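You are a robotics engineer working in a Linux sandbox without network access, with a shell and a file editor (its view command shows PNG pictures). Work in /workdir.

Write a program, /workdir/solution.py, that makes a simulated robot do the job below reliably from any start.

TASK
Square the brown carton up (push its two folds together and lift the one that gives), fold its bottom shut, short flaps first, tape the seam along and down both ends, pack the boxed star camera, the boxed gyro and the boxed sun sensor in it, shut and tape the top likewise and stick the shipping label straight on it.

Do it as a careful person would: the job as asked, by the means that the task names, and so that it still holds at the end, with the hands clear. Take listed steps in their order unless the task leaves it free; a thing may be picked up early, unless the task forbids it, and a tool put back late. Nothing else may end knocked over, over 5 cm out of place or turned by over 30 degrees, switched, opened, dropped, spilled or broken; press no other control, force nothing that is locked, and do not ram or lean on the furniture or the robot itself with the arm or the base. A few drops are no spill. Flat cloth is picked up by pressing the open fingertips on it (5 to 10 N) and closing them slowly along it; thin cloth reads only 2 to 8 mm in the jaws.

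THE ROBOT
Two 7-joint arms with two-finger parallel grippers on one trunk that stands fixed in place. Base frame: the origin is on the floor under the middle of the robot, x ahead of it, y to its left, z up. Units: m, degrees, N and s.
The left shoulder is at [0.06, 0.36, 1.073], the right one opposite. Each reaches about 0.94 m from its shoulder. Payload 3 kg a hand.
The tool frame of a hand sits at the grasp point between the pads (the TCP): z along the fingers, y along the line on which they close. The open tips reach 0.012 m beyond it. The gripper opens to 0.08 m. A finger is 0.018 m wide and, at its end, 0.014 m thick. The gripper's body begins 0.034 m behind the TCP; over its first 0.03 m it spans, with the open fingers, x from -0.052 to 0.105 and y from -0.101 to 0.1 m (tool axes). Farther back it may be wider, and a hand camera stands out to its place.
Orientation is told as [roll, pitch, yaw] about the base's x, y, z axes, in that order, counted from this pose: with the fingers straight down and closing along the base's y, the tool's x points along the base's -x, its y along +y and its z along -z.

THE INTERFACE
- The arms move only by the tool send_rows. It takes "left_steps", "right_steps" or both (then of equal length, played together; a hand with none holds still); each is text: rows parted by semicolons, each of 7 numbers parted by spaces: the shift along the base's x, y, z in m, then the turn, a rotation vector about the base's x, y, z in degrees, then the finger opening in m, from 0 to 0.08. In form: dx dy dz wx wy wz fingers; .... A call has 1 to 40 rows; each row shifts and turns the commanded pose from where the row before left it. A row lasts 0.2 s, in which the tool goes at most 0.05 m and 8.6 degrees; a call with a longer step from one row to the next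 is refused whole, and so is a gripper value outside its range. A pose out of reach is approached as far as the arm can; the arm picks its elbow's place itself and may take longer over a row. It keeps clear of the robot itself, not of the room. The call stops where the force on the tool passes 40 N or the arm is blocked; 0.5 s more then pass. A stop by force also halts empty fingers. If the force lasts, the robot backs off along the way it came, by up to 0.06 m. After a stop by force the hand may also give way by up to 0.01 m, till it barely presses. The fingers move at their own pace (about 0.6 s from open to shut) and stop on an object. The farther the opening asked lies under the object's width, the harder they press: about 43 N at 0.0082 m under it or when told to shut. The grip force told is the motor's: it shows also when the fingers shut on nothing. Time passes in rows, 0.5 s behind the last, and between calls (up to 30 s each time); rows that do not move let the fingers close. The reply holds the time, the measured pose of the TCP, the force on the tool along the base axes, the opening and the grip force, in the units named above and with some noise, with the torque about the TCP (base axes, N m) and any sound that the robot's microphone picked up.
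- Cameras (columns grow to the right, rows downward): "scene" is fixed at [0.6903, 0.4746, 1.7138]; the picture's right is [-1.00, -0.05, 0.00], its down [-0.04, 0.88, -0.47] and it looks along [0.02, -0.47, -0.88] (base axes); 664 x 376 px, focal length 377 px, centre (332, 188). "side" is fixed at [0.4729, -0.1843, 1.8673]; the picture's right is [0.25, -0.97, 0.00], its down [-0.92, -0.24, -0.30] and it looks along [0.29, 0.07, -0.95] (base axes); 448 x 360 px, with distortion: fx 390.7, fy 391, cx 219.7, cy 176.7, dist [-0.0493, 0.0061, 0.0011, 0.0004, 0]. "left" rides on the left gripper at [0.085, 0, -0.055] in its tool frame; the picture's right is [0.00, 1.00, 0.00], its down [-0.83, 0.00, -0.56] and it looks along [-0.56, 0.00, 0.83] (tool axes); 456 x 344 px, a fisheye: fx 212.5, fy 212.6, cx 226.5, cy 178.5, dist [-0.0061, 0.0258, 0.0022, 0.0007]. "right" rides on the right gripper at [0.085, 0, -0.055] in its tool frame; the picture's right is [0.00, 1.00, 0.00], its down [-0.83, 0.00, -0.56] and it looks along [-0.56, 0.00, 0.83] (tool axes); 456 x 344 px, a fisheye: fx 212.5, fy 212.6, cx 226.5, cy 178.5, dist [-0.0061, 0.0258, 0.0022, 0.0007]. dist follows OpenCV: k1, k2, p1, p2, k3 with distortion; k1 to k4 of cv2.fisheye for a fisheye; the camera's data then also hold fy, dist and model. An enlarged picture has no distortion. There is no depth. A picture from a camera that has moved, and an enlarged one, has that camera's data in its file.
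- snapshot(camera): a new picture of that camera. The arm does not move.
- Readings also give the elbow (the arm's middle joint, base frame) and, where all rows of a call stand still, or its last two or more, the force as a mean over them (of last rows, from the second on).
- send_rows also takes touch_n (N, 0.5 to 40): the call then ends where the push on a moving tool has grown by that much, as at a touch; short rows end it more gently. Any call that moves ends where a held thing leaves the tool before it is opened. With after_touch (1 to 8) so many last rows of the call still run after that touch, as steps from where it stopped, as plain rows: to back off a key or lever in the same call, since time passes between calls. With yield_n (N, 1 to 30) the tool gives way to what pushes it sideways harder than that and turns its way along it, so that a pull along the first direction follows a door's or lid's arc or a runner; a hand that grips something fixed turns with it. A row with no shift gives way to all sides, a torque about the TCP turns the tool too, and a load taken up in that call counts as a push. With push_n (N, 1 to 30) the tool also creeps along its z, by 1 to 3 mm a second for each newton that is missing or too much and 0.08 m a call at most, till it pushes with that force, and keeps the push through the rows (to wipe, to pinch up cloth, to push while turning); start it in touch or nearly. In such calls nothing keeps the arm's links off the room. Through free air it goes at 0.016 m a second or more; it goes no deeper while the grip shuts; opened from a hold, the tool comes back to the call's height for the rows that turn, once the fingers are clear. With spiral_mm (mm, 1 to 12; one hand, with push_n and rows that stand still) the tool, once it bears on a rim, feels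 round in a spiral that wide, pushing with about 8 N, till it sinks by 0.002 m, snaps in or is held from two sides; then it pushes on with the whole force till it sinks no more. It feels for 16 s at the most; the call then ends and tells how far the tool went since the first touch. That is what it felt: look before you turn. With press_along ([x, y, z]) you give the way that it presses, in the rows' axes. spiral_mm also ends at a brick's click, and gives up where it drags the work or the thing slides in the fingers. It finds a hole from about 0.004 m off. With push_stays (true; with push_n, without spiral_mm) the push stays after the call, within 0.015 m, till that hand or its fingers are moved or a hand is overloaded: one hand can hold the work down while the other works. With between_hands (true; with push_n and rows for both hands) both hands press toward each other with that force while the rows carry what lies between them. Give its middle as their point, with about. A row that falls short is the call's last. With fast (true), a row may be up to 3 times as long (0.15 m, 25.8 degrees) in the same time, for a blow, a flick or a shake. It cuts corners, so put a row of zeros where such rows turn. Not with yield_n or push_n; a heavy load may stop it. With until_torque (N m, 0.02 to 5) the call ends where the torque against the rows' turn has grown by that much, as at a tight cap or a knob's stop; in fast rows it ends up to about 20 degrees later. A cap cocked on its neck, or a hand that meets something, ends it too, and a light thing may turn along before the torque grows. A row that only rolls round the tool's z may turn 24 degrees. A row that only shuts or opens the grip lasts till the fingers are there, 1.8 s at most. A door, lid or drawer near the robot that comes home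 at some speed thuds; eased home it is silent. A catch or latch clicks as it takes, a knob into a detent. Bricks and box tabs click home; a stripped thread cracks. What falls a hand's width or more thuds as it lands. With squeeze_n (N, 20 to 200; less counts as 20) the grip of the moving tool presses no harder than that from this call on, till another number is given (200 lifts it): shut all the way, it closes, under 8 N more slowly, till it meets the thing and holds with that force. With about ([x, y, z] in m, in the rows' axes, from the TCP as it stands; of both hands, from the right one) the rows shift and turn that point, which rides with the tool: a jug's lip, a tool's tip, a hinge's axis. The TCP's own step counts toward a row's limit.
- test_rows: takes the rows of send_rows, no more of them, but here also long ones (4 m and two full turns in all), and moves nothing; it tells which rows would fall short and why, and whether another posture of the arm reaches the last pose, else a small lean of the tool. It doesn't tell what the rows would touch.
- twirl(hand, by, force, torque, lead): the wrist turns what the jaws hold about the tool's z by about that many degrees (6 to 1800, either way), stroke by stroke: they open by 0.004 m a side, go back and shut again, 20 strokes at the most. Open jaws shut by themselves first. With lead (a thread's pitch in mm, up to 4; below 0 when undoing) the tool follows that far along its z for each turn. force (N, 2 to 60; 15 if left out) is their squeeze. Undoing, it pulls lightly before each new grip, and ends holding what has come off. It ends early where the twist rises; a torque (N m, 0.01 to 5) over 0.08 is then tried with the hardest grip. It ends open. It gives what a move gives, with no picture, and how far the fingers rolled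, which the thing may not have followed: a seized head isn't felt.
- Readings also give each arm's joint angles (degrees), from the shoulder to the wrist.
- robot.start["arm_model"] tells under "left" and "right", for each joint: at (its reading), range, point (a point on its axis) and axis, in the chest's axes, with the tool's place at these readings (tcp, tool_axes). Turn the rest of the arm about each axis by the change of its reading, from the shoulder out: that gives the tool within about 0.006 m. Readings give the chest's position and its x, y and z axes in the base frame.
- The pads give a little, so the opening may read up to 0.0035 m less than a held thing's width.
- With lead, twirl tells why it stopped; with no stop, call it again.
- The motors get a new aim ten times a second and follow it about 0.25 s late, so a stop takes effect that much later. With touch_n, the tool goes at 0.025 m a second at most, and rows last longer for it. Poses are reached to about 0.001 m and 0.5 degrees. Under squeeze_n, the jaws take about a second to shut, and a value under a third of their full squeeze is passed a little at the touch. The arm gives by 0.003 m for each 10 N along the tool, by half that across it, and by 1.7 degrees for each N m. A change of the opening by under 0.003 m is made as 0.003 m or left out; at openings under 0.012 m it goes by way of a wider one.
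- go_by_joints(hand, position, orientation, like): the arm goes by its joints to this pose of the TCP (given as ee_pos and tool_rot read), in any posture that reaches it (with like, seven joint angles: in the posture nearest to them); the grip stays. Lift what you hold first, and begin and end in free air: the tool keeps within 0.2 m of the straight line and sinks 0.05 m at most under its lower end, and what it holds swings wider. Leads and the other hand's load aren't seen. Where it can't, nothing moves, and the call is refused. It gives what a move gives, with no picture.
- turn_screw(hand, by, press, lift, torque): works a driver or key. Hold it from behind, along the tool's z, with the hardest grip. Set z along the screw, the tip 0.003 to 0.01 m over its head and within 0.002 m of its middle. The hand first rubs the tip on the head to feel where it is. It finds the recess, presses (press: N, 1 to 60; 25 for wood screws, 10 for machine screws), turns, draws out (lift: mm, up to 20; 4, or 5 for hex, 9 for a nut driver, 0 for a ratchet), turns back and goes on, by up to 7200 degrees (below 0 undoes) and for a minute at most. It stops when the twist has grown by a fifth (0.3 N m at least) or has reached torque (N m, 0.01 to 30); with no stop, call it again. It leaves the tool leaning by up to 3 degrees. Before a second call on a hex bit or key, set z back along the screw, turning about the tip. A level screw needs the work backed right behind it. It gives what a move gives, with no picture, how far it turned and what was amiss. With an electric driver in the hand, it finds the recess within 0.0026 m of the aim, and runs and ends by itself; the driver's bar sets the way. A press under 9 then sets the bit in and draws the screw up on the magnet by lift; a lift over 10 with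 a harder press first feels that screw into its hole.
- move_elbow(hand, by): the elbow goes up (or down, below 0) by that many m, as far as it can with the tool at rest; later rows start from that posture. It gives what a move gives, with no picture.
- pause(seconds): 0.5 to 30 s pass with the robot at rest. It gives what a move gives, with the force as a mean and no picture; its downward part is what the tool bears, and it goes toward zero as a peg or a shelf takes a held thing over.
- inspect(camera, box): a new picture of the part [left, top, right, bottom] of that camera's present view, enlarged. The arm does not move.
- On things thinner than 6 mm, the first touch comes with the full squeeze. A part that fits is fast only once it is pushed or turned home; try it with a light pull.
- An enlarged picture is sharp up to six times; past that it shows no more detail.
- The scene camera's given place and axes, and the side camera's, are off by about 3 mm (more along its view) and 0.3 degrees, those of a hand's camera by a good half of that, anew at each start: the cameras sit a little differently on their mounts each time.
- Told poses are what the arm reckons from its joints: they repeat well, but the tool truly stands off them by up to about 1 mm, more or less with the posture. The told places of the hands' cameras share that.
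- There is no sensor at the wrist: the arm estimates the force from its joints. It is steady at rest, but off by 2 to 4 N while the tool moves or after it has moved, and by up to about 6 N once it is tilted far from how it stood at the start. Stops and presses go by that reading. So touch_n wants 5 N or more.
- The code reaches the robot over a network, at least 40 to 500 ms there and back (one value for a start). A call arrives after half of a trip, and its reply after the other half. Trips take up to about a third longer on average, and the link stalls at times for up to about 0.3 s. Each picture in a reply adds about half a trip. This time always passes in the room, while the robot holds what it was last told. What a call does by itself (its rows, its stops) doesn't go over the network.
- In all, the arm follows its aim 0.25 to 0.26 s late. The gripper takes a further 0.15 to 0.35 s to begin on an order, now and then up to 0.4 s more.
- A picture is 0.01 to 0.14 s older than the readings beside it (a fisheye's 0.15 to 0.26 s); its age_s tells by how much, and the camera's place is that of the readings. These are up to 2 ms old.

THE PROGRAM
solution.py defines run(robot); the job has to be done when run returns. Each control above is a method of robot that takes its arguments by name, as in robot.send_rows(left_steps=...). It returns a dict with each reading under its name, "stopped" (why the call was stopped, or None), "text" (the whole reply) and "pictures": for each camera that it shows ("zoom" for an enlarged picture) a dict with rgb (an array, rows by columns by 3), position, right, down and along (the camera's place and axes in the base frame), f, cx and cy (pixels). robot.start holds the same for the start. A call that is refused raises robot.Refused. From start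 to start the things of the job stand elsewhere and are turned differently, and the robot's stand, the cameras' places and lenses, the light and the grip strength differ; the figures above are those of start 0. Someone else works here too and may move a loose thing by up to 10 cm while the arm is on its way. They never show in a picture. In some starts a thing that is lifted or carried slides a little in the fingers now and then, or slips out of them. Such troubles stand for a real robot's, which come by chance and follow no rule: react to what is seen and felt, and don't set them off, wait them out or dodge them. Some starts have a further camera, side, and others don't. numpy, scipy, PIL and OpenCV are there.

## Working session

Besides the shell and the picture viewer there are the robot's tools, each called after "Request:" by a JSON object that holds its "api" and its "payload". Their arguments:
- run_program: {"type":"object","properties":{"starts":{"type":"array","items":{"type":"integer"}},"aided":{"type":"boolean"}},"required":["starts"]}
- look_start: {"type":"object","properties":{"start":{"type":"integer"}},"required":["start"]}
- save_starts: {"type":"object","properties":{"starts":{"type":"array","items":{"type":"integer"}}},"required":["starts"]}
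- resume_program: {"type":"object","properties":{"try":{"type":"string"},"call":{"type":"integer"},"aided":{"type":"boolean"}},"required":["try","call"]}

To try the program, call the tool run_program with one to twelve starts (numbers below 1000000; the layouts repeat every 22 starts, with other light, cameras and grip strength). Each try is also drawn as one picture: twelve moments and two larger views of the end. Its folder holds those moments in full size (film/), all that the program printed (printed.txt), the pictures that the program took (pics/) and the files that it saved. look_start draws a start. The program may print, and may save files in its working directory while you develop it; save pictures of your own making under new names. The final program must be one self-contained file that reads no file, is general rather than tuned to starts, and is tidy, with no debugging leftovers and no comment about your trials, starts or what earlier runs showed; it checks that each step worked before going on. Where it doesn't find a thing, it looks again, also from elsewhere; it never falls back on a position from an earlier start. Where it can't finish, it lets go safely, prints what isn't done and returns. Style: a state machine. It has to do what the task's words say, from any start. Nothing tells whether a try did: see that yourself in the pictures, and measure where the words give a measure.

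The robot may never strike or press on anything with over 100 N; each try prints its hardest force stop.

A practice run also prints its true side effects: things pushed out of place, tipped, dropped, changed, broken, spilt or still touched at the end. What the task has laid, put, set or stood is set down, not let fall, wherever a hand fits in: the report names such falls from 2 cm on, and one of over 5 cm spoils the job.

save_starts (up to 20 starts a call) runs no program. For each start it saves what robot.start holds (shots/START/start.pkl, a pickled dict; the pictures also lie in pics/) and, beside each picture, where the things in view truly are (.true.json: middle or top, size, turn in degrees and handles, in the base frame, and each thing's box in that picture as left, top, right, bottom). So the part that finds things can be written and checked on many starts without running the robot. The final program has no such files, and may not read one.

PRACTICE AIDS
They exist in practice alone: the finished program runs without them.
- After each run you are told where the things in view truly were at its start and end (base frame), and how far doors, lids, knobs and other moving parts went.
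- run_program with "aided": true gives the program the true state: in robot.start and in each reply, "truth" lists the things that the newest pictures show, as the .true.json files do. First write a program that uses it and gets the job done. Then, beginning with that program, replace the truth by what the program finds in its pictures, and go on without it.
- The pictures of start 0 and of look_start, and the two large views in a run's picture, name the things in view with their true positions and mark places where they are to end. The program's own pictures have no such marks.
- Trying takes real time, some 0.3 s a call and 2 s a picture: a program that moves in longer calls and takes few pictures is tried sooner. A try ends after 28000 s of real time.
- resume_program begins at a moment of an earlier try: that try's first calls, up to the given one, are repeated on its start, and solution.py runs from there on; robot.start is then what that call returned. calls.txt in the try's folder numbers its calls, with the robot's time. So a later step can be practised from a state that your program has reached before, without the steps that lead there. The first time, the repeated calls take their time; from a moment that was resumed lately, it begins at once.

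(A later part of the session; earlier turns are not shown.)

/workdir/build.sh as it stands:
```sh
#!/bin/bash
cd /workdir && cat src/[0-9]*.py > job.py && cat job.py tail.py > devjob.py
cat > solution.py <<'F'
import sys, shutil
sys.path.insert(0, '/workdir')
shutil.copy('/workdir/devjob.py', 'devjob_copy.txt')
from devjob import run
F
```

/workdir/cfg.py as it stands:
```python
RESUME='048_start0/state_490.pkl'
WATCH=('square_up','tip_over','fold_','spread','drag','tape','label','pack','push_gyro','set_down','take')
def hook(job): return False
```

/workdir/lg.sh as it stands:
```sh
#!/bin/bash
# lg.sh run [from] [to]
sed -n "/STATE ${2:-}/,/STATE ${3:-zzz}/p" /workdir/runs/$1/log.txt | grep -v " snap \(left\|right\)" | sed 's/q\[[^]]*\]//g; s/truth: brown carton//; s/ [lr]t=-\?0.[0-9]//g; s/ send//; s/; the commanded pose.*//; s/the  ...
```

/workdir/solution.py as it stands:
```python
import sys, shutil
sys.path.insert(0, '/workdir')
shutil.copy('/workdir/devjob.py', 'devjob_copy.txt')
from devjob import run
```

```bash
cd /workdir && cat src/4_body.py && sed -n '/def pinching/,$p' src/5_paths.py
```

```text
# ---------------------------------------------------------------- moving

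def solo(hand, *poses):
    return [{hand: pose} for pose in poses]


def both_shifted(step, up=0.0, outward=0.0):
    return {hand: shifted(pose, UP * up + LEFT * SIDE[hand] * outward) for hand, pose in step.items()}


class Body:
    """The robot. A step of a move gives a pose for one hand or for both."""

    ROW_TIME = 0.2
    SAFE_HEIGHT = 1.07

    def __init__(self, robot):
        self.robot, self.readings = robot, dict(robot.start)
        self.arms = {hand: Arm(robot.start, hand) for hand in HANDS}
        self.aim = {hand: gripping(self.pose(hand), OPEN) for hand in HANDS}
        self.load = {hand: np.empty((0, 3)) for hand in HANDS}
        self.white, self.heard = {}, ""

    def pose(self, hand):
        turn = Rotation.from_euler("xyz", self.readings[hand + "_tool_rot"], degrees=True).as_matrix()
        return Pose(vec(*self.readings[hand + "_ee_pos"]), turn @ FINGERS_DOWN, self.readings[hand + "_grip_width"])

    def joints(self, hand):
        return vec(*self.readings[hand + "_joint angles"])

    def force(self, hand):
        return vec(*self.readings[hand + "_force"])

    def blocks(self, hand):
        return hand_blocks(self.pose(hand)) + self.arms[hand].link_blocks(self.joints(hand))

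    def wait(self, seconds):
        self.readings.update(self.robot.pause(seconds=seconds))

    def look(self, *hands):
        return [self.picture(hand, self.robot.snapshot(camera=hand)["pictures"][hand]) for hand in hands]

    def picture(self, hand, data):
        picture = Picture(data, hand_blocks(self.pose(hand), camera=False) + self.blocks(OTHER[hand]),
                          self.white.get(hand))
        self.white[hand] = picture.white
        return picture

    def move(self, steps, speed=0.24, spin=42, dwell=0, touch=None):
        """Go straight from step to step. With touch, tell whether a push of that many newtons ended the move."""
        paths = {hand: [self.aim[hand]] for hand in HANDS if any(hand in step for step in steps)}
        for step in steps:
            ends = {hand: step.get(hand, path[-1]) for hand, path in paths.items()}
            n = max(strides(paths[h][-1], ends[h], speed * self.ROW_TIME, spin * self.ROW_TIME) for h in paths)
            for hand, path in paths.items():
                path += divided(path[-1], ends[hand], n)
        for path in paths.values():
            path += path[-1:] * dwell
        for first in range(0, len(path) - 1, 40):
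            if self.send({hand: path[first:first + 41] for hand, path in paths.items()}, touch):
                return True
        return False

    def holds(self, hand):
        return len(self.load[hand]) > 0

    def send(self, paths, touch):
        def row(hand, a, b):
            return " ".join(f"{v:.5f}" for v in (*(b.p - a.p), *rot_vector(b.R @ a.R.T), 0 if self.holds(hand) else b.grip))

        rows = {hand + "_steps": "; ".join(map(partial(row, hand), path, path[1:])) for hand, path in paths.items()}
        reply = self.robot.send_rows(**rows, **({"touch_n": touch} if touch else {}))
        self.readings.update(reply)
        self.heard = " ".join(line for line in reply["text"].splitlines() if line.startswith("heard"))
        self.aim.update({hand: path[-1] for hand, path in paths.items()})
        short = any(np.linalg.norm(self.pose(hand).p - self.aim[hand].p) > 0.025 for hand in paths)
        if not reply["stopped"] and not short:
            return False
        self.aim = {hand: gripping(self.pose(hand), self.aim[hand].grip) for hand in HANDS}
        if touch and "as much as was asked" in (reply["stopped"] or ""):
            return True
        raise Trouble(reply["stopped"] or "a pose is out of reach")

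    def set_grip(self, hand, grip):
        self.move(solo(hand, gripping(self.aim[hand], grip)), dwell=3)

    def let_go(self, hand, opening):
        self.load[hand] = np.empty((0, 3))
        self.set_grip(hand, opening)

    def back_off(self):
        """Free the hands from whatever they touch and raise them. A hand that holds something goes straight up."""
        for hand in HANDS:
            if not self.holds(hand):
                self.set_grip(hand, min(self.pose(hand).grip + 0.015, OPEN))
        self.move([{hand: shifted(aim, UP * 0.025 - aim.R[:, 2] * (0 if self.holds(hand) else 0.02))
                    for hand, aim in self.aim.items()}], speed=0.05)
        self.move([{hand: self.arms[hand].lifted(aim, self.SAFE_HEIGHT) for hand, aim in self.aim.items()}], speed=0.12)

    def go_by_joints(self, hand, pose, like, splits=3):
        """Go to the pose in a posture like this one; in two legs where the tool would dip or the robot finds no way."""
        arm = self.arms[hand]
        postures = np.linspace(self.joints(hand), like, 13)
        heights = [arm.forward(q)[0][2] for q in postures]
        level = min(heights[0], heights[-1])
        if splits < 2 or min(heights) > level - 0.03:
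            try:
                return self.swing_to(hand, pose, like)
            except self.robot.Refused:
                if not splits:
                    raise
        self.go_by_joints(hand, arm.lifted(Pose(*arm.forward(postures[6])[:2], 0), level), postures[6], splits - 1)
        self.go_by_joints(hand, pose, like, splits - 1)

    def swing_to(self, hand, pose, like):
        angles = Rotation.from_matrix(pose.R @ FINGERS_DOWN).as_euler("xyz", degrees=True)
        reply = self.robot.go_by_joints(hand=hand, position=pose.p.tolist(), orientation=angles.tolist(),
                                        like=[float(a) for a in like])
        self.readings.update(reply)
        arrived = not reply["stopped"] and strides(self.pose(hand), pose, 0.004, 2) == 1
        self.aim[hand] = gripping(pose if arrived else self.pose(hand), self.aim[hand].grip)
        if reply["stopped"]:
            raise Trouble(reply["stopped"])

    def swept(self, hand, poses):
        return np.vstack([hand_points(poses)] + [pose.p + self.load[hand] @ pose.R.T for pose in poses])

    def route(self, hand, goal, obstacles):
        """Three poses that lead to the goal, as low as is clear of the obstacles."""
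        start, arm = self.aim[hand], self.arms[hand]
        needed = min(0.03, clearance(self.swept(hand, [start, goal]), obstacles)) - 0.004
        for height in (0, 0.92, 0.97, 1.02, 1.07, 1.12):
            route = [arm.lifted(start, height), arm.lifted(goal, height), goal]
            if clearance(self.swept(hand, densely([start, *route])), obstacles) >= needed:
                break
        return route

    def travel(self, goals, obstacles, like=None):
        """Bring the hands to their goals through free air, by the joints where rows would end in a poor posture."""
        routes = {}
        for hand, goal in goals.items():
            arm, route = self.arms[hand], self.route(hand, goal, obstacles)
            best = arm.posture(goal) if like is None else arm.inverse(goal, like, ease=0)
            if best is None:
                raise Trouble("a pose is out of reach")
            reached = arm.follow(self.joints(hand), route)
            if reached is None or like is not None or arm.strain(reached) > arm.strain(best) + 2:
                self.change_posture(hand, goal, best)
                route = self.route(hand, goal, obstacles)
            routes[hand] = route
        self.move([{hand: route[i] for hand, route in routes.items()} for i in range(3)])
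        self.aim.update({hand: gripping(self.pose(hand), goal.grip) for hand, goal in goals.items()})

    def change_posture(self, hand, goal, posture):
        """High above the table, go by the joints to a pose from which rows lead to the goal in this posture."""
        def ways_aloft(pose, q):
            for outward in (0.25, 0.1, -1):
                x, y, z = pose.p
                aloft = Pose(vec(min(x, 0.72), SIDE[hand] * max(SIDE[hand] * y, outward), max(z, self.SAFE_HEIGHT)), *pose[1:])
                way = [arm.lifted(pose, 0.95), arm.drawn_in(aloft)]
                reached = arm.follow(q, way)
                if reached is not None:
                    return way, reached
            return [arm.lifted(pose, 1.0)], q

        arm = self.arms[hand]
        self.move(solo(hand, *ways_aloft(self.aim[hand], self.joints(hand))[0]))
        way, like = ways_aloft(goal, posture)
        self.go_by_joints(hand, way[-1], like)

    def keep_posture(self, hand, like=None):
        """Where the arm has drifted from its best posture, or from the one asked for, bring it back in place."""
        arm, pose, q = self.arms[hand], self.aim[hand], self.joints(hand)
        best = arm.posture(pose) if like is None else arm.inverse(pose, like, ease=0)
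        if best is not None and (arm.strain(q) > arm.strain(best) + 1.5 if like is None else np.abs(q - best).max() > 20):
            self.go_by_joints(hand, pose, best)
def pinching(tip, ahead, pitch, grip):
    """The fingers one above the other with their tips at this place, in a plane that slopes down ahead by the pitch.

    They come from the side within that plane, which keeps the wrist bent.
    """
    R = axes_from(ahead * cos(pitch) - UP * sin(pitch), UP) @ rot_y(32)
    return Pose(tip - R[:, 2] * 0.012, R, grip)


def peeling(feeder, back, up, grip, pitch=36):
    """The fingers at the label's end that stands out from the feeder."""
    middle, M = placed(feeder, FEEDER_TOP)
    return pinching(middle - M[:, 0] * (0.019 + back) + UP * up, M[:, 0], pitch, grip)


def laying(x, slope, pitch, up=0.0, grip=0.0, back=0.0):
    """The hand that holds the label's near end while the rest slopes down to where it will lie at x."""
    middle, M = placed(x, LABEL_HEIGHT + up)
    ahead = M[:, 0]
    bend = middle + ahead * 0.057 + (UP * sin(slope) - ahead * cos(slope)) * 0.076
    return pinching(bend + (UP * sin(pitch) - ahead * cos(pitch)) * (0.024 + back), ahead, pitch, grip)


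def pressing(x, along, up, lean=0):
    """Both fingertips over the label that lies at x."""
    middle, M = placed(x, LABEL_HEIGHT + up)
    return touching(middle + M[:, 0] * along, UP, leaning(M[:, 0], lean), 0.03)


def low_points(steps):
    points = hand_points([pose for step in steps for pose in step.values()])
    return points[points[:, 2] < TABLE + 0.11]


def tipping_room(form, x):
    tip = tipping(form, x, x[1])
    return np.vstack([low_points([tipping_step(tip, share, gap) for share in (0, 1) for gap in (0, 0.02)]), turning_room(x)])


def squaring_room(work_y):
    """Points that the hands and the carton pass close over the table while it is squared up at this place."""
    x = vec(WORK_X, work_y, 0, 2)
    return np.vstack([low_points(squaring_steps(x, work_y, SLIDING[2:] + OPENING + EASING, 1)), skin(tube_blocks(x)),
                      tipping_room("lying", x + (0, 0, 0, 80))])


def upending_room(upend_y):
    return tipping_room("on end", vec(WORK_X, upend_y, 0))


def turning_room(x):
    return np.vstack([placed(x)[0] + CIRCLE * radius + UP * 0.03 for radius in (0.03, 0.06, 0.09, 0.12, 0.145)])


def sliding_room(x, work_y):
    carton = [tube_blocks(x + (vec(WORK_X, work_y, 0, x[3]) - x) * share)[0] for share in (0, 0.5)]
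    return np.vstack([low_points(squaring_steps(x, work_y, SLIDING[:3], 3) + [squaring_step(x, work_y, SLIDING[0])]),
                      skin(carton)])
```

```bash
cd /workdir && ./build.sh && sed -i "s#^RESUME=.*#RESUME='048_start0/state_490.pkl'#" cfg.py && ls runs | tail -8 && ls runs/048_start0 | head -50 && grep "^STATE" runs/048_start0/log.txt
```

```text
045_start17
045_start4
046_start1
047_start1
048_start0
048_start17
048_start2
048_start4
calls.txt
devjob_copy.txt
film
film.png
log.txt
pics
printed.txt
solution.py
state_0.pkl
state_106.pkl
state_123.pkl
state_154.pkl
state_161.pkl
state_168.pkl
state_17.pkl
state_175.pkl
state_178.pkl
state_185.pkl
state_188.pkl
state_196.pkl
state_212.pkl
state_222.pkl
state_235.pkl
state_251.pkl
state_264.pkl
state_280.pkl
state_293.pkl
state_3.pkl
state_309.pkl
state_31.pkl
state_322.pkl
state_338.pkl
state_351.pkl
state_367.pkl
state_386.pkl
state_407.pkl
state_417.pkl
state_425.pkl
state_435.pkl
state_44.pkl
state_443.pkl
state_474.pkl
state_481.pkl
state_490.pkl
state_500.pkl
state_505.pkl
state_514.pkl
state_519.pkl
state_528.pkl
state_533.pkl
STATE survey call 0 t=0 wall=0
STATE make_room call 3 t=2 wall=9
STATE make_room call 17 t=24 wall=48
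STATE make_room call 31 t=45 wall=83
STATE make_room call 44 t=63 wall=121
STATE square_up call 44 t=63 wall=121
STATE check_squared call 55 t=93 wall=184
STATE tip_over call 59 t=98 wall=197
STATE check_tipped call 66 t=115 wall=230
STATE fold_short_flaps call 69 t=118 wall=241
STATE turn_for_taping call 77 t=138 wall=280
STATE fold_long_flaps call 87 t=159 wall=323
STATE tape call 95 t=179 wall=361
STATE recover call 106 t=198 wall=405
STATE tape call 123 t=228 wall=471
STATE put_gun_back call 154 t=300 wall=666
STATE check_tape call 161 t=316 wall=702
STATE tip_over call 168 t=326 wall=722
STATE check_tipped call 175 t=343 wall=753
STATE tip_over call 178 t=346 wall=761
STATE check_tipped call 185 t=363 wall=792
STATE spread_flaps call 188 t=366 wall=800
STATE pack call 196 t=384 wall=831
STATE push_gyro_to_wall call 212 t=411 wall=882
STATE pack call 222 t=433 wall=908
STATE recover call 235 t=456 wall=952
STATE pack call 251 t=482 wall=1004
STATE recover call 264 t=505 wall=1038
STATE pack call 280 t=531 wall=1075
STATE recover call 293 t=554 wall=1106
STATE pack call 309 t=579 wall=1150
STATE recover call 322 t=602 wall=1187
STATE pack call 338 t=628 wall=1233
STATE recover call 351 t=652 wall=1267
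STATE pack call 367 t=677 wall=1309
STATE pack call 386 t=708 wall=1354
STATE turn_lengthwise call 407 t=751 wall=1417
STATE fold_short_flaps call 417 t=773 wall=1452
STATE turn_for_taping call 425 t=793 wall=1481
STATE fold_long_flaps call 435 t=815 wall=1512
STATE tape call 443 t=835 wall=1542
STATE put_gun_back call 474 t=906 wall=1704
STATE check_tape call 481 t=921 wall=1738
STATE take_label call 490 t=934 wall=1764
STATE stick_label call 500 t=959 wall=1804
STATE recover call 505 t=974 wall=1840
STATE stick_label call 514 t=990 wall=1885
STATE recover call 519 t=1007 wall=1920
STATE stick_label call 528 t=1023 wall=1963
STATE recover call 533 t=1040 wall=2003
STATE stick_label call 542 t=1056 wall=2045
STATE recover call 547 t=1073 wall=2082
STATE stick_label call 556 t=1090 wall=2125
STATE recover call 560 t=1105 wall=2159
STATE recover call 570 t=1125 wall=2216
STATE recover call 579 t=1139 wall=2251
STATE recover call 588 t=1153 wall=2295
STATE recover call 597 t=1167 wall=2330
```

Request:
{"api": "resume_program", "payload": {"try": "048_start0", "call": 490, "aided": true}}

```text
start 0: the program ran to its end; ended at 1113 s after 111 calls; force stops 0; side effects: none; picture: runs/049_start0/film.png
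truly, at the start (base frame, m): brown carton middle [0.746, 0.009, 0.742], turned -93.0 degrees; boxed star camera middle [0.8, -0.554, 0.761], turned -23.0 degrees; brown carton inside top [0.701, 0.011, 0.818], turned -93.0 degrees; boxed gyro middle [0.612, 0.324, 0.76], turned -6.0 degrees; boxed sun sensor middle [0.602, 0.224, 0.756], turned -90.0 degrees; shipping label middle [0.844, 0.329, 0.815], turned -66.0 degrees; brown carton back bottom flap middle [0.65, -0.137, 0.751], turned to 0.0 degrees (shut 90.0, open 0.0); brown carton back wall middle [0.739, -0.141, 0.751], turned to 178.0 degrees (shut 90.0, open 0.0); brown carton front bottom flap middle [0.657, 0.013, 0.742], turned to 0.0 degrees (shut 90.0, open 0.0); brown carton left bottom flap middle [0.663, 0.048, 0.748], turned to 0.0 degrees (shut 90.0, open 0.0); label feeder middle [0.868, 0.339, 0.777], turned -66.0 degrees; red tape gun middle [0.76, -0.35, 0.769], turned -7.0 degrees; brown carton left wall middle [0.747, 0.044, 0.748], turned to 2.0 degrees (shut 90.0, open 0.0); brown carton back top flap middle [0.828, -0.145, 0.751], turned to 0.0 degrees (shut 90.0, open 0.0)
truly, at the end (base frame, m): brown carton middle [0.627, -0.104, 0.792], turned 162.0 degrees; boxed star camera middle [0.646, -0.044, 0.804], turned 73.0 degrees; brown carton inside top [0.651, -0.031, 0.748], turned 162.0 degrees; boxed gyro middle [0.638, -0.063, 0.763], turned -107.0 degrees; boxed sun sensor middle [0.657, 0.0, 0.761], turned 165.0 degrees; shipping label middle [0.623, -0.048, 0.845], turned -108.0 degrees; red tape gun middle [0.76, -0.347, 0.769], turned -6.0 degrees; brown carton front top flap middle [0.639, -0.068, 0.843], turned to 90.3 degrees (shut 90.0, open 0.0)
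truly, parts that move: brown carton back bottom flap turns from 90 (shut) to 0 (open) degrees: 0 at the start, 0 to 90.3 on the way, 90 at the end; brown carton back wall turns from 90 (shut) to 0 (open) degrees: 178 at the start, 46 to 178 on the way, 92.5 at the end; brown carton front bottom flap turns from 90 (shut) to 0 (open) degrees: 0 at the start, -1.4 to 90.3 on the way, 90 at the end; brown carton left bottom flap turns from 90 (shut) to 0 (open) degrees: 0 at the start, 0 to 161.6 on the way, 89.7 at the end; brown carton left wall turns from 90 (shut) to 0 (open) degrees: 2 at the start, 2 to 134 on the way, 87.5 at the end; brown carton back top flap turns from 90 (shut) to 0 (open) degrees: 0 at the start, -62.5 to 90.4 on the way, 90.3 at the end; brown carton left top flap turns from 90 (shut) to 0 (open) degrees: 0 at the start, 0 to 154.9 on the way, 90.7 at the end; brown carton front top flap turns from 90 (shut) to 0 (open) degrees: 0 at the start, -63.5 to 90.3 on the way, 90.3 at the end
last state recover t=1113
press_label: the carton does not stand as it should
recover: the carton does not stand as it should
recover: the carton does not stand as it should
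recover: the carton does not stand as it should
recover: the carton does not stand as it should
recover: the carton does not stand as it should
recover: the carton does not stand as it should
recover: the carton does not stand as it should
recover: the carton does not stand as it should
Not done: label
```

```bash
cd /workdir && W=260 ./lg.sh 049_start0 | head -70; ls runs/049_start0/pics | head -30
```

```text
STATE take_label call 490 t=935 wall=0
 [491 939s] travel:1209 | R [ 0.5495 -0.4199 1.0999] F[ 2 -1 0] g0.08 
 [492 942s] look_from:1213 | L [0.7895 0.3275 0.961 ] F[0 1 0] g0.0798 
 find label feeder: [ 0.844 0.3268 24.25 ] fits [(0.89, 0.71)] truth: shipping label [0.844, 0.329, 0.815] y-66.0 t0 label feeder [0.868, 0.339, 0.777] y-66.0 t0
 [494 944s] travel:1209 | L [0.7195 0.3269 1.0703] F[0 1 3] g0.0798 
 [495 947s] travel:1209 go_b | L [0.7201 0.2789 1.0699] F[-3 0 0] g0.0798 
 [496 949s] travel:1209 | L [0.7537 0.2789 0.8508] F[-1 0 1] g0.0302 
 [497 950s] take_label:1758 | L [0.7669 0.2847 0.8241] F[-3 0 1] g0.0302 
 [0.627, -0.104, 0.792] y162.0 t90 shipping label [0.844, 0.329, 0.815] y-66.0 t0 bt=90.4 bb=90.0 lt=90.7 lw=87.5 lb=89.7 ft=90.3 fb=90.0
 [498 953s] take_label:1759 | L [0.8043 0.3015 0.8374] F[ 0 -1 -1] g0.0302 
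 [0.627, -0.104, 0.792] y162.0 t90 shipping label [0.845, 0.329, 0.82] y-66.0 t0 bt=90.4 bb=90.0 lt=90.7 lw=87.5 lb=89.7 ft=90.3
 [499 955s] take_label:1760 | L [0.804 0.3015 0.8372] F[-2 -1 0] g0.0004 
 [0.627, -0.104, 0.792] y162.0 t90 shipping label [0.847, 0.33, 0.827] y-66.0 t1 bt=90.4 bb=90.0 lt=90.7 lw=87.5 lb=89.7 ft=90.3
 [500 958s] take_label:1762 | L [0.7125 0.2612 0.8958] F[-2 0 0] g0.0004 
 [0.627, -0.104, 0.792] y162.0 t90 shipping label [0.742, 0.284, 0.856] y-66.0 t50 bt=90.4 bb=90.0 lt=90.7 ft=90.3 lw=87.5 lb=89.7 fb=90.0
STATE lay_label call 500 t=958 wall=31
 [501 964s] travel:1209 | R [ 0.6963 -0.1244 0.9297] F[ 2 -1 1] g0.0296 
 [502 968s] lay_label:1773 | L [ 0.6003 -0.0497 0.9621] F[-1 0 3] g0.0004 
 [0.627, -0.104, 0.792] y162.0 t90 shipping label [0.638, -0.053, 0.922] y-108.0 t50 lt=90.7 ft=90.3 bt=90.4 lw=87.5 lb=89.7 fb=90.0 bb=90.0
 [503 972s] lay_label:1774 | L [ 0.5827 -0.0436 0.8884] F[0 0 1] g0.0004 
 [0.627, -0.104, 0.792] y162.0 t90 shipping label [0.631, -0.05, 0.868] y-108.0 t22 ft=90.3 bt=90.4 lt=90.7 fb=90.0 lw=87.5 bb=90.0 lb=89.7
 [505 974s] lay_label:1776 | R [ 0.6625 -0.0635 0.8905] F[2 1 0] g0.0296 
 [0.627, -0.104, 0.792] y162.0 t90 shipping label [0.631, -0.05, 0.868] y-108.0 t22 ft=90.3 rt=93.2 lt=90.7 bt=90.3 lw=87.5 fb=90.0 lb=89.7 bb=90.0
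 [506 976s] lay_label:1777 | R [ 0.6627 -0.0633 0.8603] F[-4 -2 14] g0.0298 
 [0.627, -0.104, 0.792] y162.0 t90 shipping label [0.63, -0.05, 0.868] y-108.0 t26 ft=90.3 lt=90.7 rt=93.2 bt=90.3 lw=87.5 fb=90.0 lb=89.7 bb=90.0
 [507 978s] lay_label:1778 | L [ 0.5822 -0.0439 0.8894] F[0 0 2] g0.0144 
 [0.627, -0.104, 0.792] y162.0 t90 shipping label [0.628, -0.05, 0.865] y-108.0 t23 ft=90.3 lt=90.7 rt=93.2 bt=90.3 lw=87.5 fb=90.0 lb=89.7 bb=90.0
 [508 980s] lay_label:1779 | L [ 0.5632 -0.038 0.912 ] F[0 0 0] g0.0203 
 [0.627, -0.104, 0.792] y162.0 t90 shipping label [0.623, -0.048, 0.846] y-108.0 t3 ft=90.3 lt=90.7 bt=90.3 rt=93.2 lw=87.5 fb=90.0 lb=89.7 bb=90.0
 [509 982s] lay_label:1780 | L [ 0.5312 -0.0277 0.9487] F[-3 -1 2] g0.0203 
 [0.627, -0.104, 0.792] y162.0 t90 shipping label [0.623, -0.048, 0.846] y-108.0 t3 ft=90.3 lt=90.7 bt=90.3 rt=93.2 lw=87.5 fb=90.0 lb=89.7 bb=90.0
 [510 984s] lay_label:1781 | R [ 0.6627 -0.0643 0.9207] F[ 0 -1 0] g0.0296 
 [0.627, -0.104, 0.792] y162.0 t90 shipping label [0.623, -0.048, 0.845] y-108.0 t0 ft=90.3 lt=90.7 bt=90.3 rt=93.2 lw=87.5 fb=90.0 lb=89.7 bb=90.0
STATE press_label call 510 t=984 wall=85
 [511 987s] look_from:1213 | L [0.5602 0.1882 1.1396] F[-2 1 1] g0.0798 | R [ 0.5591 -0.2401 1.1388] F[0 1 1] g0.0796 
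 find top: None fits [(0.8, 0.75, [0.646, -0.025, 71.875, 6.625, 90.0, 90.0, 111.938, 90.188])] [0.627, -0.104, 0.792] y162.0 t90 brown carton inside [0.651, -0.031, 0.748] y162.0 tNone ft=90.3 rt=93.2 bt=90.3 lt=90.7 lw=87.5 fb=90.0 bb=90.0
 find top: None fits [(0.8, 0.75, [0.646, -0.026, 72.375, 5.875, 90.0, 90.0, 111.0, 90.0])] [0.627, -0.104, 0.792] y162.0 t90 brown carton inside [0.651, -0.031, 0.748] y162.0 tNone ft=90.3 rt=93.2 bt=90.3 lt=90.7 lw=87.5 fb=90.0 bb=90.0
 [514 991s] look_from:1213 | L [0.6747 0.2185 1.1244] F[0 1 0] g0.0798 | R [ 0.6748 -0.2726 1.1249] F[0 1 0] g0.0796 
 find top: None fits [(0.82, 0.77, [0.647, -0.026, 72.375, 3.344, 90.0, 90.0, 111.0, 86.625])] [0.627, -0.104, 0.792] y162.0 t90 brown carton inside [0.651, -0.031, 0.748] y162.0 tNone ft=90.3 bt=90.3 lt=90.7 rt=93.2 lw=87.5 fb=90.0 bb=90.0
 find top: None fits [(0.82, 0.77, [0.646, -0.027, 72.25, 2.844, 90.0, 90.0, 111.0, 85.875])] [0.627, -0.104, 0.792] y162.0 t90 brown carton inside [0.651, -0.031, 0.748] y162.0 tNone ft=90.3 bt=90.3 lt=90.7 rt=93.2 lw=87.5 fb=90.0 bb=90.0
press_label: the carton does not stand as it should
STATE recover call 516 t=991 wall=102
 [517 994s] free_hands:1818 | L [0.6745 0.2185 1.1246] F[-1 2 0] g0.0798 
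 [518 996s] free_hands:1818 | R [ 0.6746 -0.2726 1.1258] F[ 1 1 -1] g0.0796 
 [519 998s] free_hands:1818 | L [0.6752 0.2233 1.1699] F[-1 1 0] g0.0798 | R [ 0.675 -0.2772 1.1694] F[ 2 -1 0] g0.0796 
 [520 999s] free_hands:1818 | L [0.6753 0.2233 1.1699] F[-1 1 0] g0.0798 | R [ 0.6751 -0.2771 1.1694] F[ 2 -1 0] g0.0796 
 [521 1001s] look_from:1213 | L [0.5594 0.1873 1.1404] F[0 2 1] g0.0798 | R [ 0.5595 -0.2412 1.1399] F[ 3 -1 0] g0.0796 
 find top: None fits [(0.8, 0.75, [0.646, -0.026, 72.375, 6.219, 90.0, 90.0, 111.0, 89.25])] [0.627, -0.104, 0.792] y162.0 t90 brown carton inside [0.651, -0.031, 0.748] y162.0 tNone ft=90.3 rt=93.2 bt=90.3 lt=90.7 lw=87.5 fb=90.0 bb=90.0
 find top: None fits [(0.8, 0.75, [0.646, -0.027, 72.375, 5.844, 90.0, 90.0, 111.0, 89.625])] [0.627, -0.104, 0.792] y162.0 t90 brown carton inside [0.651, -0.031, 0.748] y162.0 tNone ft=90.3 rt=93.2 bt=90.3 lt=90.7 lw=87.5 fb=90.0 bb=90.0
 [524 1005s] look_from:1213 | L [0.6758 0.219 1.1241] F[0 0 0] g0.0798 | R [ 0.6762 -0.2726 1.1248] F[2 0 2] g0.0796 
 find top: None fits [(0.83, 0.78, [0.647, -0.027, 72.375, 3.562, 90.0, 90.0, 111.0, 88.312])] [0.627, -0.104, 0.792] y162.0 t90 brown carton inside [0.651, -0.031, 0.748] y162.0 tNone ft=90.3 bt=90.3 lt=90.7 rt=93.2 lw=87.5 fb=90.0 bb=90.0
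 find top: None fits [(0.83, 0.78, [0.647, -0.027, 72.375, 3.562, 90.0, 90.0, 111.0, 88.312])] [0.627, -0.104, 0.792] y162.0 t90 brown carton inside [0.651, -0.031, 0.748] y162.0 tNone ft=90.3 bt=90.3 lt=90.7 rt=93.2 lw=87.5 fb=90.0 bb=90.0
recover: the carton does not stand as it should
STATE recover call 526 t=1005 wall=119
 [527 1008s] free_hands:1818 | L [0.6748 0.2188 1.1248] F[ 0 -1 0] g0.0798 
 [528 1009s] free_hands:1818 | R [ 0.6753 -0.2724 1.1254] F[0 0 0] g0.0796 
 [529 1011s] free_hands:1818 | L [0.6763 0.2231 1.1699] F[-1 1 0] g0.0798 | R [ 0.6757 -0.2771 1.1693] F[0 1 1] g0.0796 
 [530 1012s] free_hands:1818 | L [0.6761 0.223 1.1696] F[-1 1 0] g0.0798 | R [ 0.6754 -0.2768 1.1697] F[1 0 1] g0.0796 
 [531 1015s] look_from:1213 | L [0.5597 0.1865 1.1405] F[ 0 1 -1] g0.0798 | R [ 0.5593 -0.24 1.1407] F[0 0 1] g0.0796 
 find top: None fits [(0.8, 0.75, [0.646, -0.025, 72.375, 6.375, 90.0, 90.0, 111.0, 90.0])] [0.627, -0.104, 0.792] y162.0 t90 brown carton inside [0.651, -0.031, 0.748] y162.0 tNone ft=90.3 rt=93.2 bt=90.3 lt=90.7 lw=87.5 fb=90.0 bb=90.0
 find top: None fits [(0.8, 0.75, [0.648, -0.029, 71.375, 4.344, 90.0, 90.0, 111.0, 90.375])] [0.627, -0.104, 0.792] y162.0 t90 brown carton inside [0.651, -0.031, 0.748] y162.0 tNone ft=90.3 rt=93.2 bt=90.3 lt=90.7 lw=87.5 fb=90.0 bb=90.0
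 [534 1019s] look_from:1213 | L [0.6747 0.2177 1.1244] F[ 1 0 -1] g0.0798 | R [ 0.6742 -0.2733 1.1244] F[1 0 0] g0.0796 
 find top: None fits [(0.83, 0.77, [0.646, -0.027, 72.375, 2.594, 90.0, 90.0, 111.0, 85.875])] [0.627, -0.104, 0.792] y162.0 t90 brown carton inside [0.651, -0.031, 0.748] y162.0 tNone ft=90.3 bt=90.3 lt=90.7 rt=93.2 lw=87.5 fb=90.0 bb=90.0
 find top: None fits [(0.83, 0.77, [0.647, -0.026, 71.375, 3.688, 90.0, 90.0, 111.0, 89.062])] [0.627, -0.104, 0.792] y162.0 t90 brown carton inside [0.651, -0.031, 0.748] y162.0 tNone ft=90.3 bt=90.3 lt=90.7 rt=93.2 lw=87.5 fb=90.0 bb=90.0
recover: the carton does not stand as it should
STATE recover call 536 t=1019 wall=138
 [537 1022s] free_hands:1818 | L [0.6747 0.2177 1.1244] F[ 1 0 -1] g0.0798 
 [538 1024s] free_hands:1818 | R [ 0.6742 -0.2732 1.1245] F[1 0 0] g0.0796 
 [539 1026s] free_hands:1818 | L [0.6746 0.2222 1.1695] F[ 0 2 -2] g0.0798 | R [ 0.6748 -0.2779 1.169 ] F[ 2 0 -2] g0.0796 
 [540 1027s] free_hands:1818 | L [0.6745 0.222 1.1693] F[ 0 2 -1] g0.0798 | R [ 0.6748 -0.2778 1.1688] F[ 2 0 -2] g0.0796 
548_right.json
548_right.png
551_left.json
551_left.png
562_left.json
562_left.png
571_left.json
571_left.png
572_right.json
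572_right.png
574_left.json
574_left.png
575_right.json
575_right.png
581_left.json
581_left.png
582_right.json
582_right.png
584_left.json
584_left.png
585_right.json
585_right.png
591_left.json
591_left.png
592_right.json
592_right.png
594_left.json
594_left.png
595_right.json
595_right.png
```

View /workdir/runs/049_start0/film.png

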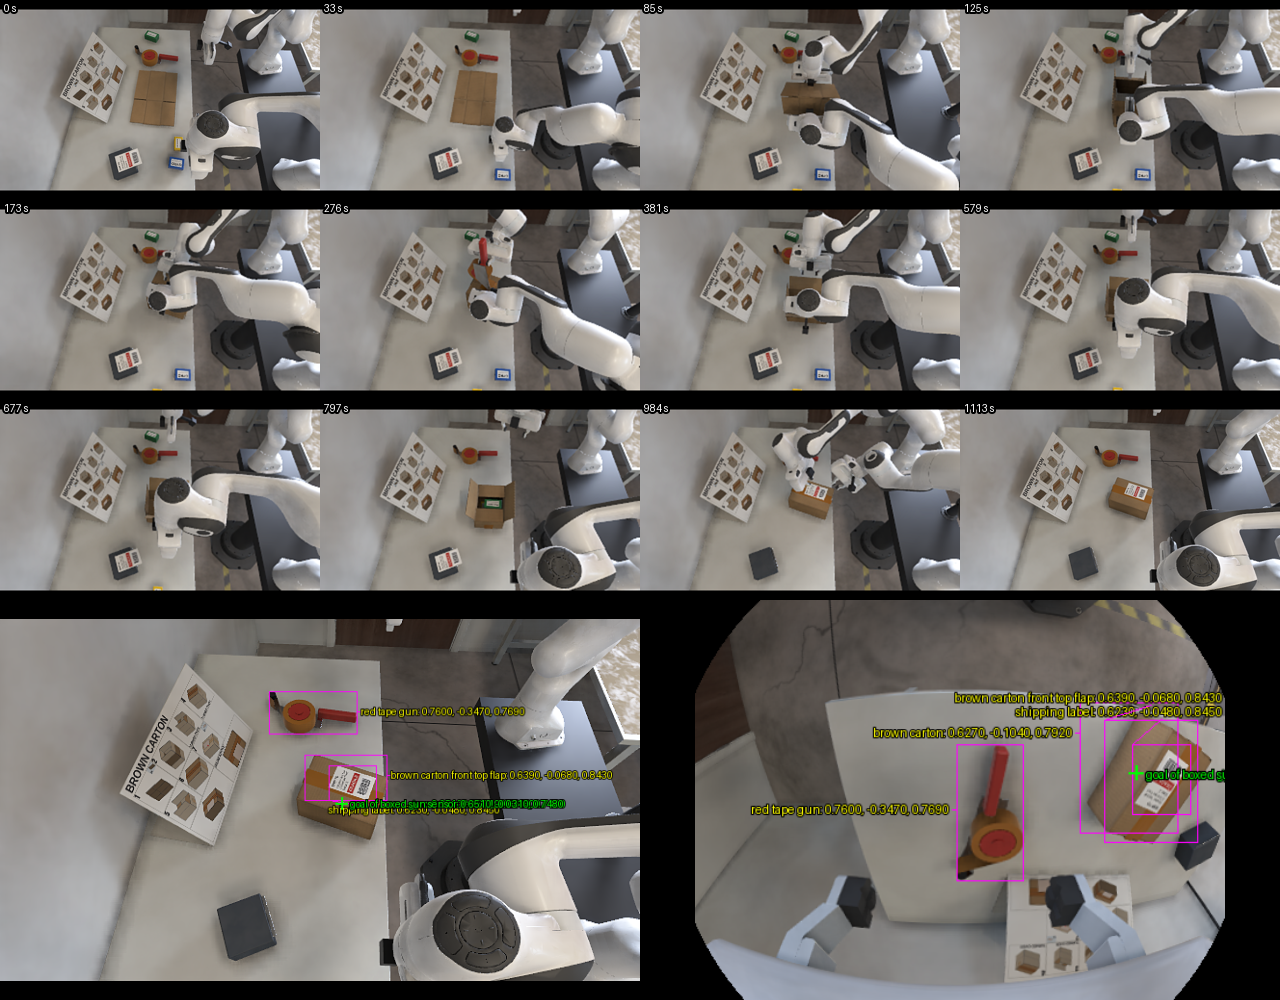

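```bash
cd /workdir && ls runs/049_start0/pics | tr '\n' ' '; ls runs/049_start0/film; cat src/2_vision.py
```

```text
548_right.json 548_right.png 551_left.json 551_left.png 562_left.json 562_left.png 571_left.json 571_left.png 572_right.json 572_right.png 574_left.json 574_left.png 575_right.json 575_right.png 581_left.json 581_left.png 582_right.json 582_right.png 584_left.json 584_left.png 585_right.json 585_right.png 591_left.json 591_left.png 592_right.json 592_right.png 594_left.json 594_left.png 595_right.json 595_right.png 601_left.json 601_left.png 602_right.json 602_right.png 604_left.json 604_left.png 605_right.json 605_right.png 612_left.json 612_left.png 613_right.json 613_right.png 615_left.json 615_left.png 616_right.json 616_right.png 622_left.json 622_left.png 623_right.json 623_right.png 625_left.json 625_left.png 626_right.json 626_right.png 632_left.json 632_left.png 633_right.json 633_right.png 635_left.json 635_left.png 636_right.json 636_right.png 642_left.json 642_left.png 643_right.json 643_right.png 645_left.json 645_left.png 646_right.json 646_right.png 653_left.json 653_left.png 654_right.json 654_right.png 656_left.json 656_left.png 657_right.json 657_right.png 00_0s.png
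01_33s.png
02_85s.png
03_125s.png
04_173s.png
05_276s.png
06_381s.png
07_579s.png
08_677s.png
09_797s.png
10_984s.png
11_1113s.png

# ---------------------------------------------------------------- seeing

def ramp(x, middle, width):
    return np.clip((x - middle) / width + 0.5, 0, 1)


class Picture:
    """One picture of a hand camera, with a map from 0 to 1 for each colour of interest."""

    def __init__(self, data, hidden, white=None):
        self.rgb = cv2.GaussianBlur(np.asarray(data["rgb"], np.float32), (0, 0), 0.6)
        self.eye = np.array(data["position"], float)
        self.axes = nearest_rotation(np.column_stack([data["right"], data["down"], data["along"]]))
        self.focal, self.centre = vec(data["f"], data.get("fy", data["f"])), vec(data["cx"], data["cy"])
        self.fisheye = data.get("model") == "fisheye"
        self.dist = np.array(data["dist"], float) if data.get("dist") is not None else np.zeros(5)
        self.hidden = hidden
        self.white = self.table_colour() if white is None else white
        self.maps = self.colour_maps()

    def project(self, points):
        """Pixel places of points, with the pixels' middles at whole numbers."""
        x, y, z = np.moveaxis((points - self.eye) @ self.axes, -1, 0)
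        k, r = self.dist, np.hypot(x, y) + 1e-12
        if self.fisheye:
            t = np.arctan2(r, z)
            scale = t * (1 + k[0] * t ** 2 + k[1] * t ** 4 + k[2] * t ** 6 + k[3] * t ** 8) / r
        else:
            z = z.clip(1e-3)
            scale = (1 + k[0] * (r / z) ** 2 + k[1] * (r / z) ** 4) / z
        return np.stack([x * scale, y * scale], -1) * self.focal + self.centre - 0.5

    def sample(self, image, points):
        """The image's values at a grid of points, zero outside the picture."""
        uv = self.project(points).astype(np.float32)
        return cv2.remap(image, uv[..., 0], uv[..., 1], cv2.INTER_LINEAR)

    def table_colour(self):
        colours = self.sample(self.rgb, table_grid(0.55, 0.88, -0.55, 0.55, 0.01)).reshape(-1, 3)
        plain = (colours.max(1) > 60) & (colours.min(1) > 0.7 * colours.max(1))
        return np.median(colours[plain], axis=0)

    def colour_maps(self):
        r, g, b = np.moveaxis((self.rgb + 2) / (self.white + 2), -1, 0)
        greenness, warmth = (2 * g - r - b) / (r + g + b), (r - b) / (r + b)
        lit = (self.rgb.max(2) > 12).astype(np.float32)
        maps = {"red": ramp(-greenness, 0.135, 0.1) * (warmth > 0.08),
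                "green": ramp(greenness, 0.11, 0.08) * (g > r) * (g > b),
                "yellow": ramp(greenness, 0.075, 0.05) * (r >= g) * (warmth > 0.12),
                "blue": ramp(-warmth, 0.21, 0.1) * (b > g)}
        vivid = cv2.dilate(np.max(list(maps.values()), axis=0).astype(np.float32), np.ones((3, 3)))
        maps["card"] = ramp(warmth, 0.12, 0.08) * (1 - vivid)
        maps["dark"] = ramp(-(r + g + b) / 3, -0.62, 0.2) * ramp(-warmth, -0.03, 0.06) * (1 - vivid)
        maps["paper"] = 1 - ramp(warmth, 0.11, 0.08) * (1 - maps["red"])
        maps = {name: (m * lit).astype(np.float32) for name, m in maps.items()}
        for name in ("green", "yellow", "blue"):
            maps[name] = filled(maps[name])
        maps["vivid"] = np.max([maps[name] for name in ("red", "green", "yellow", "blue")], axis=0)
        maps["lit"], maps["warmth"] = cv2.erode(lit, np.ones((5, 5))), warmth.astype(np.float32)
        return maps

    def spots(self, colour, height, least_area, most_area=1.0, hidden=()):
        """Places of the colour's patches over the table, taken to lie at this height, the largest first."""
        step = 0.004
        grid = table_grid(0.46, 1.1, -0.72, 0.66, step) + UP * height
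        patches = (self.sample(self.maps[colour], grid) > 0.5) & ~hits(self.eye, grid, [*self.hidden, *hidden])
        _, _, stats, middles = cv2.connectedComponentsWithStats(patches.astype(np.uint8))
        areas = stats[1:, cv2.CC_STAT_AREA] * step ** 2
        return [grid[int(middles[1 + i, 1]), int(middles[1 + i, 0]), :2] for i in np.argsort(-areas)
                if least_area <= areas[i] <= most_area]


def table_grid(x0, x1, y0, y1, step):
    x, y = np.meshgrid(np.arange(x0, x1, step), np.arange(y0, y1, step))
    return np.stack([x, y, np.full_like(x, TABLE)], -1)


def filled(colour_map):
    """The map with each patch filled out to its convex outline, so that a box's white sticker counts too."""
    patches = cv2.morphologyEx((colour_map > 0.5).astype(np.uint8), cv2.MORPH_CLOSE, np.ones((3, 3)))
    inside = np.zeros_like(patches)
    for outline in cv2.findContours(patches, cv2.RETR_EXTERNAL, cv2.CHAIN_APPROX_SIMPLE)[0]:
        cv2.fillConvexPoly(inside, cv2.convexHull(outline), 1)
    return np.maximum(colour_map, cv2.erode(inside, np.ones((3, 3))))


def hits(eye, points, blocks, margin=0.003):
    """Whether the rays from the eye through the points meet any of the blocks."""
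    hit = np.zeros(points.shape[:-1], bool)
    rays = (points - eye).astype(np.float32)
    for b in blocks:
        origin, per = (eye - b.centre) @ b.R, 1 / (rays @ b.R.astype(np.float32) + 1e-9)
        middle, span = -origin.astype(np.float32) * per, (b.half + margin).astype(np.float32) * np.abs(per)
        enter, leave = middle - span, middle + span
        enter = np.maximum(np.maximum(enter[..., 0], enter[..., 1]), enter[..., 2])
        hit |= np.minimum(np.minimum(leave[..., 0], leave[..., 1]), leave[..., 2]) > np.maximum(enter, 0)
    return hit


class Window:
    """The part of a picture round a thing, as a pinhole view that scores outlines drawn into it.

    A pixel scores +1 for a colour that it has, -1 for one that it lacks, and 0 where something else is in the way.
    """

    SIZE = 240

    def __init__(self, picture, middle, radius, colours, hidden, decoys):
        distance = np.linalg.norm(middle - picture.eye)
        self.eye, self.axes = picture.eye, axes_from((middle - picture.eye) / distance, picture.axes[:, 1] + 1e-3)
        reach = min(radius / np.sqrt(max(distance ** 2 - radius ** 2, 1e-6)), 1.5)
        self.focal = self.SIZE / 2 / reach
        self.pixel = distance / self.focal
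        u, v = np.meshgrid(*[np.arange(self.SIZE) - self.SIZE / 2] * 2)
        points = self.eye + np.stack([u, v, np.full_like(u, self.focal)], -1) @ self.axes.T * self.pixel

        def covered(blocks):
            coarse = hits(self.eye, points[::2, ::2], blocks).astype(np.uint8)
            return cv2.resize(cv2.dilate(coarse, np.ones((2, 2))), u.shape, interpolation=cv2.INTER_NEAREST) > 0

        known = (picture.sample(picture.maps["lit"], points) > 0.9) & ~covered(picture.hidden + hidden)
        vivid, decoy = picture.sample(picture.maps["vivid"], points), covered(decoys)
        self.scores = {}
        for colour in colours:
            has = picture.sample(picture.maps[colour], points)
            score = (2 * has - 1) * known * (1 - (vivid - has).clip(0))
            score[decoy] = score[decoy].clip(None, 0)
            self.scores[colour] = cv2.GaussianBlur(score.astype(np.float32), (0, 0), 1.0)

    def masks(self, parts):
        """Where each colour shows when the convex parts are painted in their order."""
        seen = (np.vstack([points for _, points in parts]) - self.eye) @ self.axes
        uv = (seen[:, :2] / seen[:, 2:].clip(0.01) * self.focal + self.SIZE / 2).clip(-2000, 2000)
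        uv, first = np.rint(uv * 16).astype(np.int32), 0
        canvas, numbers = np.zeros((self.SIZE, self.SIZE), np.uint8), {c: i + 1 for i, c in enumerate(self.scores)}
        for colour, points in parts:
            cv2.fillConvexPoly(canvas, cv2.convexHull(uv[first:first + len(points)]), numbers.get(colour, 0), shift=4)
            first += len(points)
        return {colour: canvas == number for colour, number in numbers.items()}

    def score(self, parts):
        return sum(self.scores[c][mask].sum() for c, mask in self.masks(parts).items()) * self.pixel ** 2

    def agreement(self, parts):
        """Areas that agree with the outline, that disagree in and just round it, and of the whole outline."""
        right = wrong = whole = 0
        for colour, mask in self.masks(parts).items():
            score = self.scores[colour]
            around = (cv2.dilate(mask.astype(np.uint8), np.ones((21, 21))) > 0) & ~mask
            right += score[mask].clip(0).sum()
            wrong += score[around].clip(0).sum() - score[mask].clip(None, 0).sum()
            whole += mask.sum()
        return vec(right, wrong, whole) * self.pixel ** 2


Fit = namedtuple("Fit", "x match seen")


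def climb(value, x, steps, halvings):
    """Pattern search for the greatest value near x."""
    x, steps = np.array(x, float), np.array(steps, float)
    best = value(x)
    for _ in range(halvings):
        for _ in range(12):
            before = x
            for move in np.diag(steps)[steps > 0]:
                for trial in (x + move, x - move):
                    if (v := value(trial)) > best:
                        x, best = trial, v
                        break
            if x is before:
                break
            if (v := value(2 * x - before)) > best:
                x, best = 2 * x - before, v
        steps = steps / 2
    return best, x


def fit(pictures, shape, guesses, steps, hidden=(), decoys=(), roam=0.04):
    """The parameters with which shape(x), a list of coloured convex parts, best explains the pictures."""
    def windows(xs, margin):
        parts = [part for x in xs for part in shape(x)]
        points = np.vstack([p for _, p in parts])
        middle = (points.min(0) + points.max(0)) / 2
        radius = np.linalg.norm(points - middle, axis=1).max() + margin
        colours = sorted({c for c, _ in parts if c})
        return [Window(p, middle, radius, colours, list(hidden), list(decoys)) for p in pictures]

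    def valuer(views, guess):
        def value(x):
            parts = shape(x)
            return sum(w.score(parts) for w in views) - 3e-6 * np.abs((x - guess)[free] / steps[free]).sum()
        return value

    guesses, steps = np.array(guesses, float), np.array(steps, float)
    free = steps > 0
    views = windows(guesses, roam)
    x = max((climb(valuer(views, g), g, steps, 3) for g in guesses), key=lambda found: found[0])[1]
    views = windows([x], 0.015)
    x = climb(valuer(views, x), x, steps / 4, 5)[1]
    areas = np.array([w.agreement(shape(x)) for w in views])
    right, wrong, _ = areas.sum(0)
    return Fit(x, right / (right + wrong + 1e-9), (areas[:, 0] / (areas[:, 2] + 1e-9)).max())



class Outline:
    """The edge of a held thing's colour as the hand's camera saw it at the grip, to tell how it has slipped since."""

    STEPS = vec(0.004, 0.004, 4)

    def __init__(self, picture, pose, colour, part):
        self.colour = colour
        self.tool = Pose((pose.p - picture.eye) @ picture.axes, picture.axes.T @ pose.R, 0)
        points = skin([part._replace(half=part.half + 0.003)], 0.0015)
        depths = self.depths(picture, self.edges(picture), points)
        on_edge = np.abs(depths) < 0.8
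        self.points, self.gripped = (points[on_edge] - pose.p) @ pose.R, depths[on_edge]

    def edges(self, picture):
        """How many pixels deep each pixel lies in the colour, below zero outside it."""
        inside = (picture.maps[self.colour] > 0.5).astype(np.uint8)
        return cv2.distanceTransform(inside, cv2.DIST_L2, 5) - cv2.distanceTransform(1 - inside, cv2.DIST_L2, 5)

    @staticmethod
    def depths(picture, edges, points):
        lit, depths = (picture.sample(image, points[None])[0] for image in (picture.maps["lit"], edges))
        return np.where((lit > 0.99) & ~hits(picture.eye, points, picture.hidden, 0.002), depths, np.nan)

    def slip(self, picture):
        """The thing's shift along the tool's x and z and its turn between the pads; None if it is not seen there."""
        edges = self.edges(picture)
        pose = Pose(picture.eye + picture.axes @ self.tool.p, picture.axes @ self.tool.R, 0)

        def value(slip):
            held = slipped(pose, slip)
            errors = self.depths(picture, edges, held.p + self.points @ held.R.T) - self.gripped
            return -np.nan_to_num(np.log1p(errors ** 2), nan=1.5).mean() - 0.03 * np.abs(slip / self.STEPS).sum()

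        guesses = itertools.product((0,), (0, -0.006, 0.006), (0, -6, 6, -15, 15))
        best, slip = max((climb(value, guess, self.STEPS, 6) for guess in guesses), key=lambda found: found[0])
        return slip if best > -2.2 else None
```

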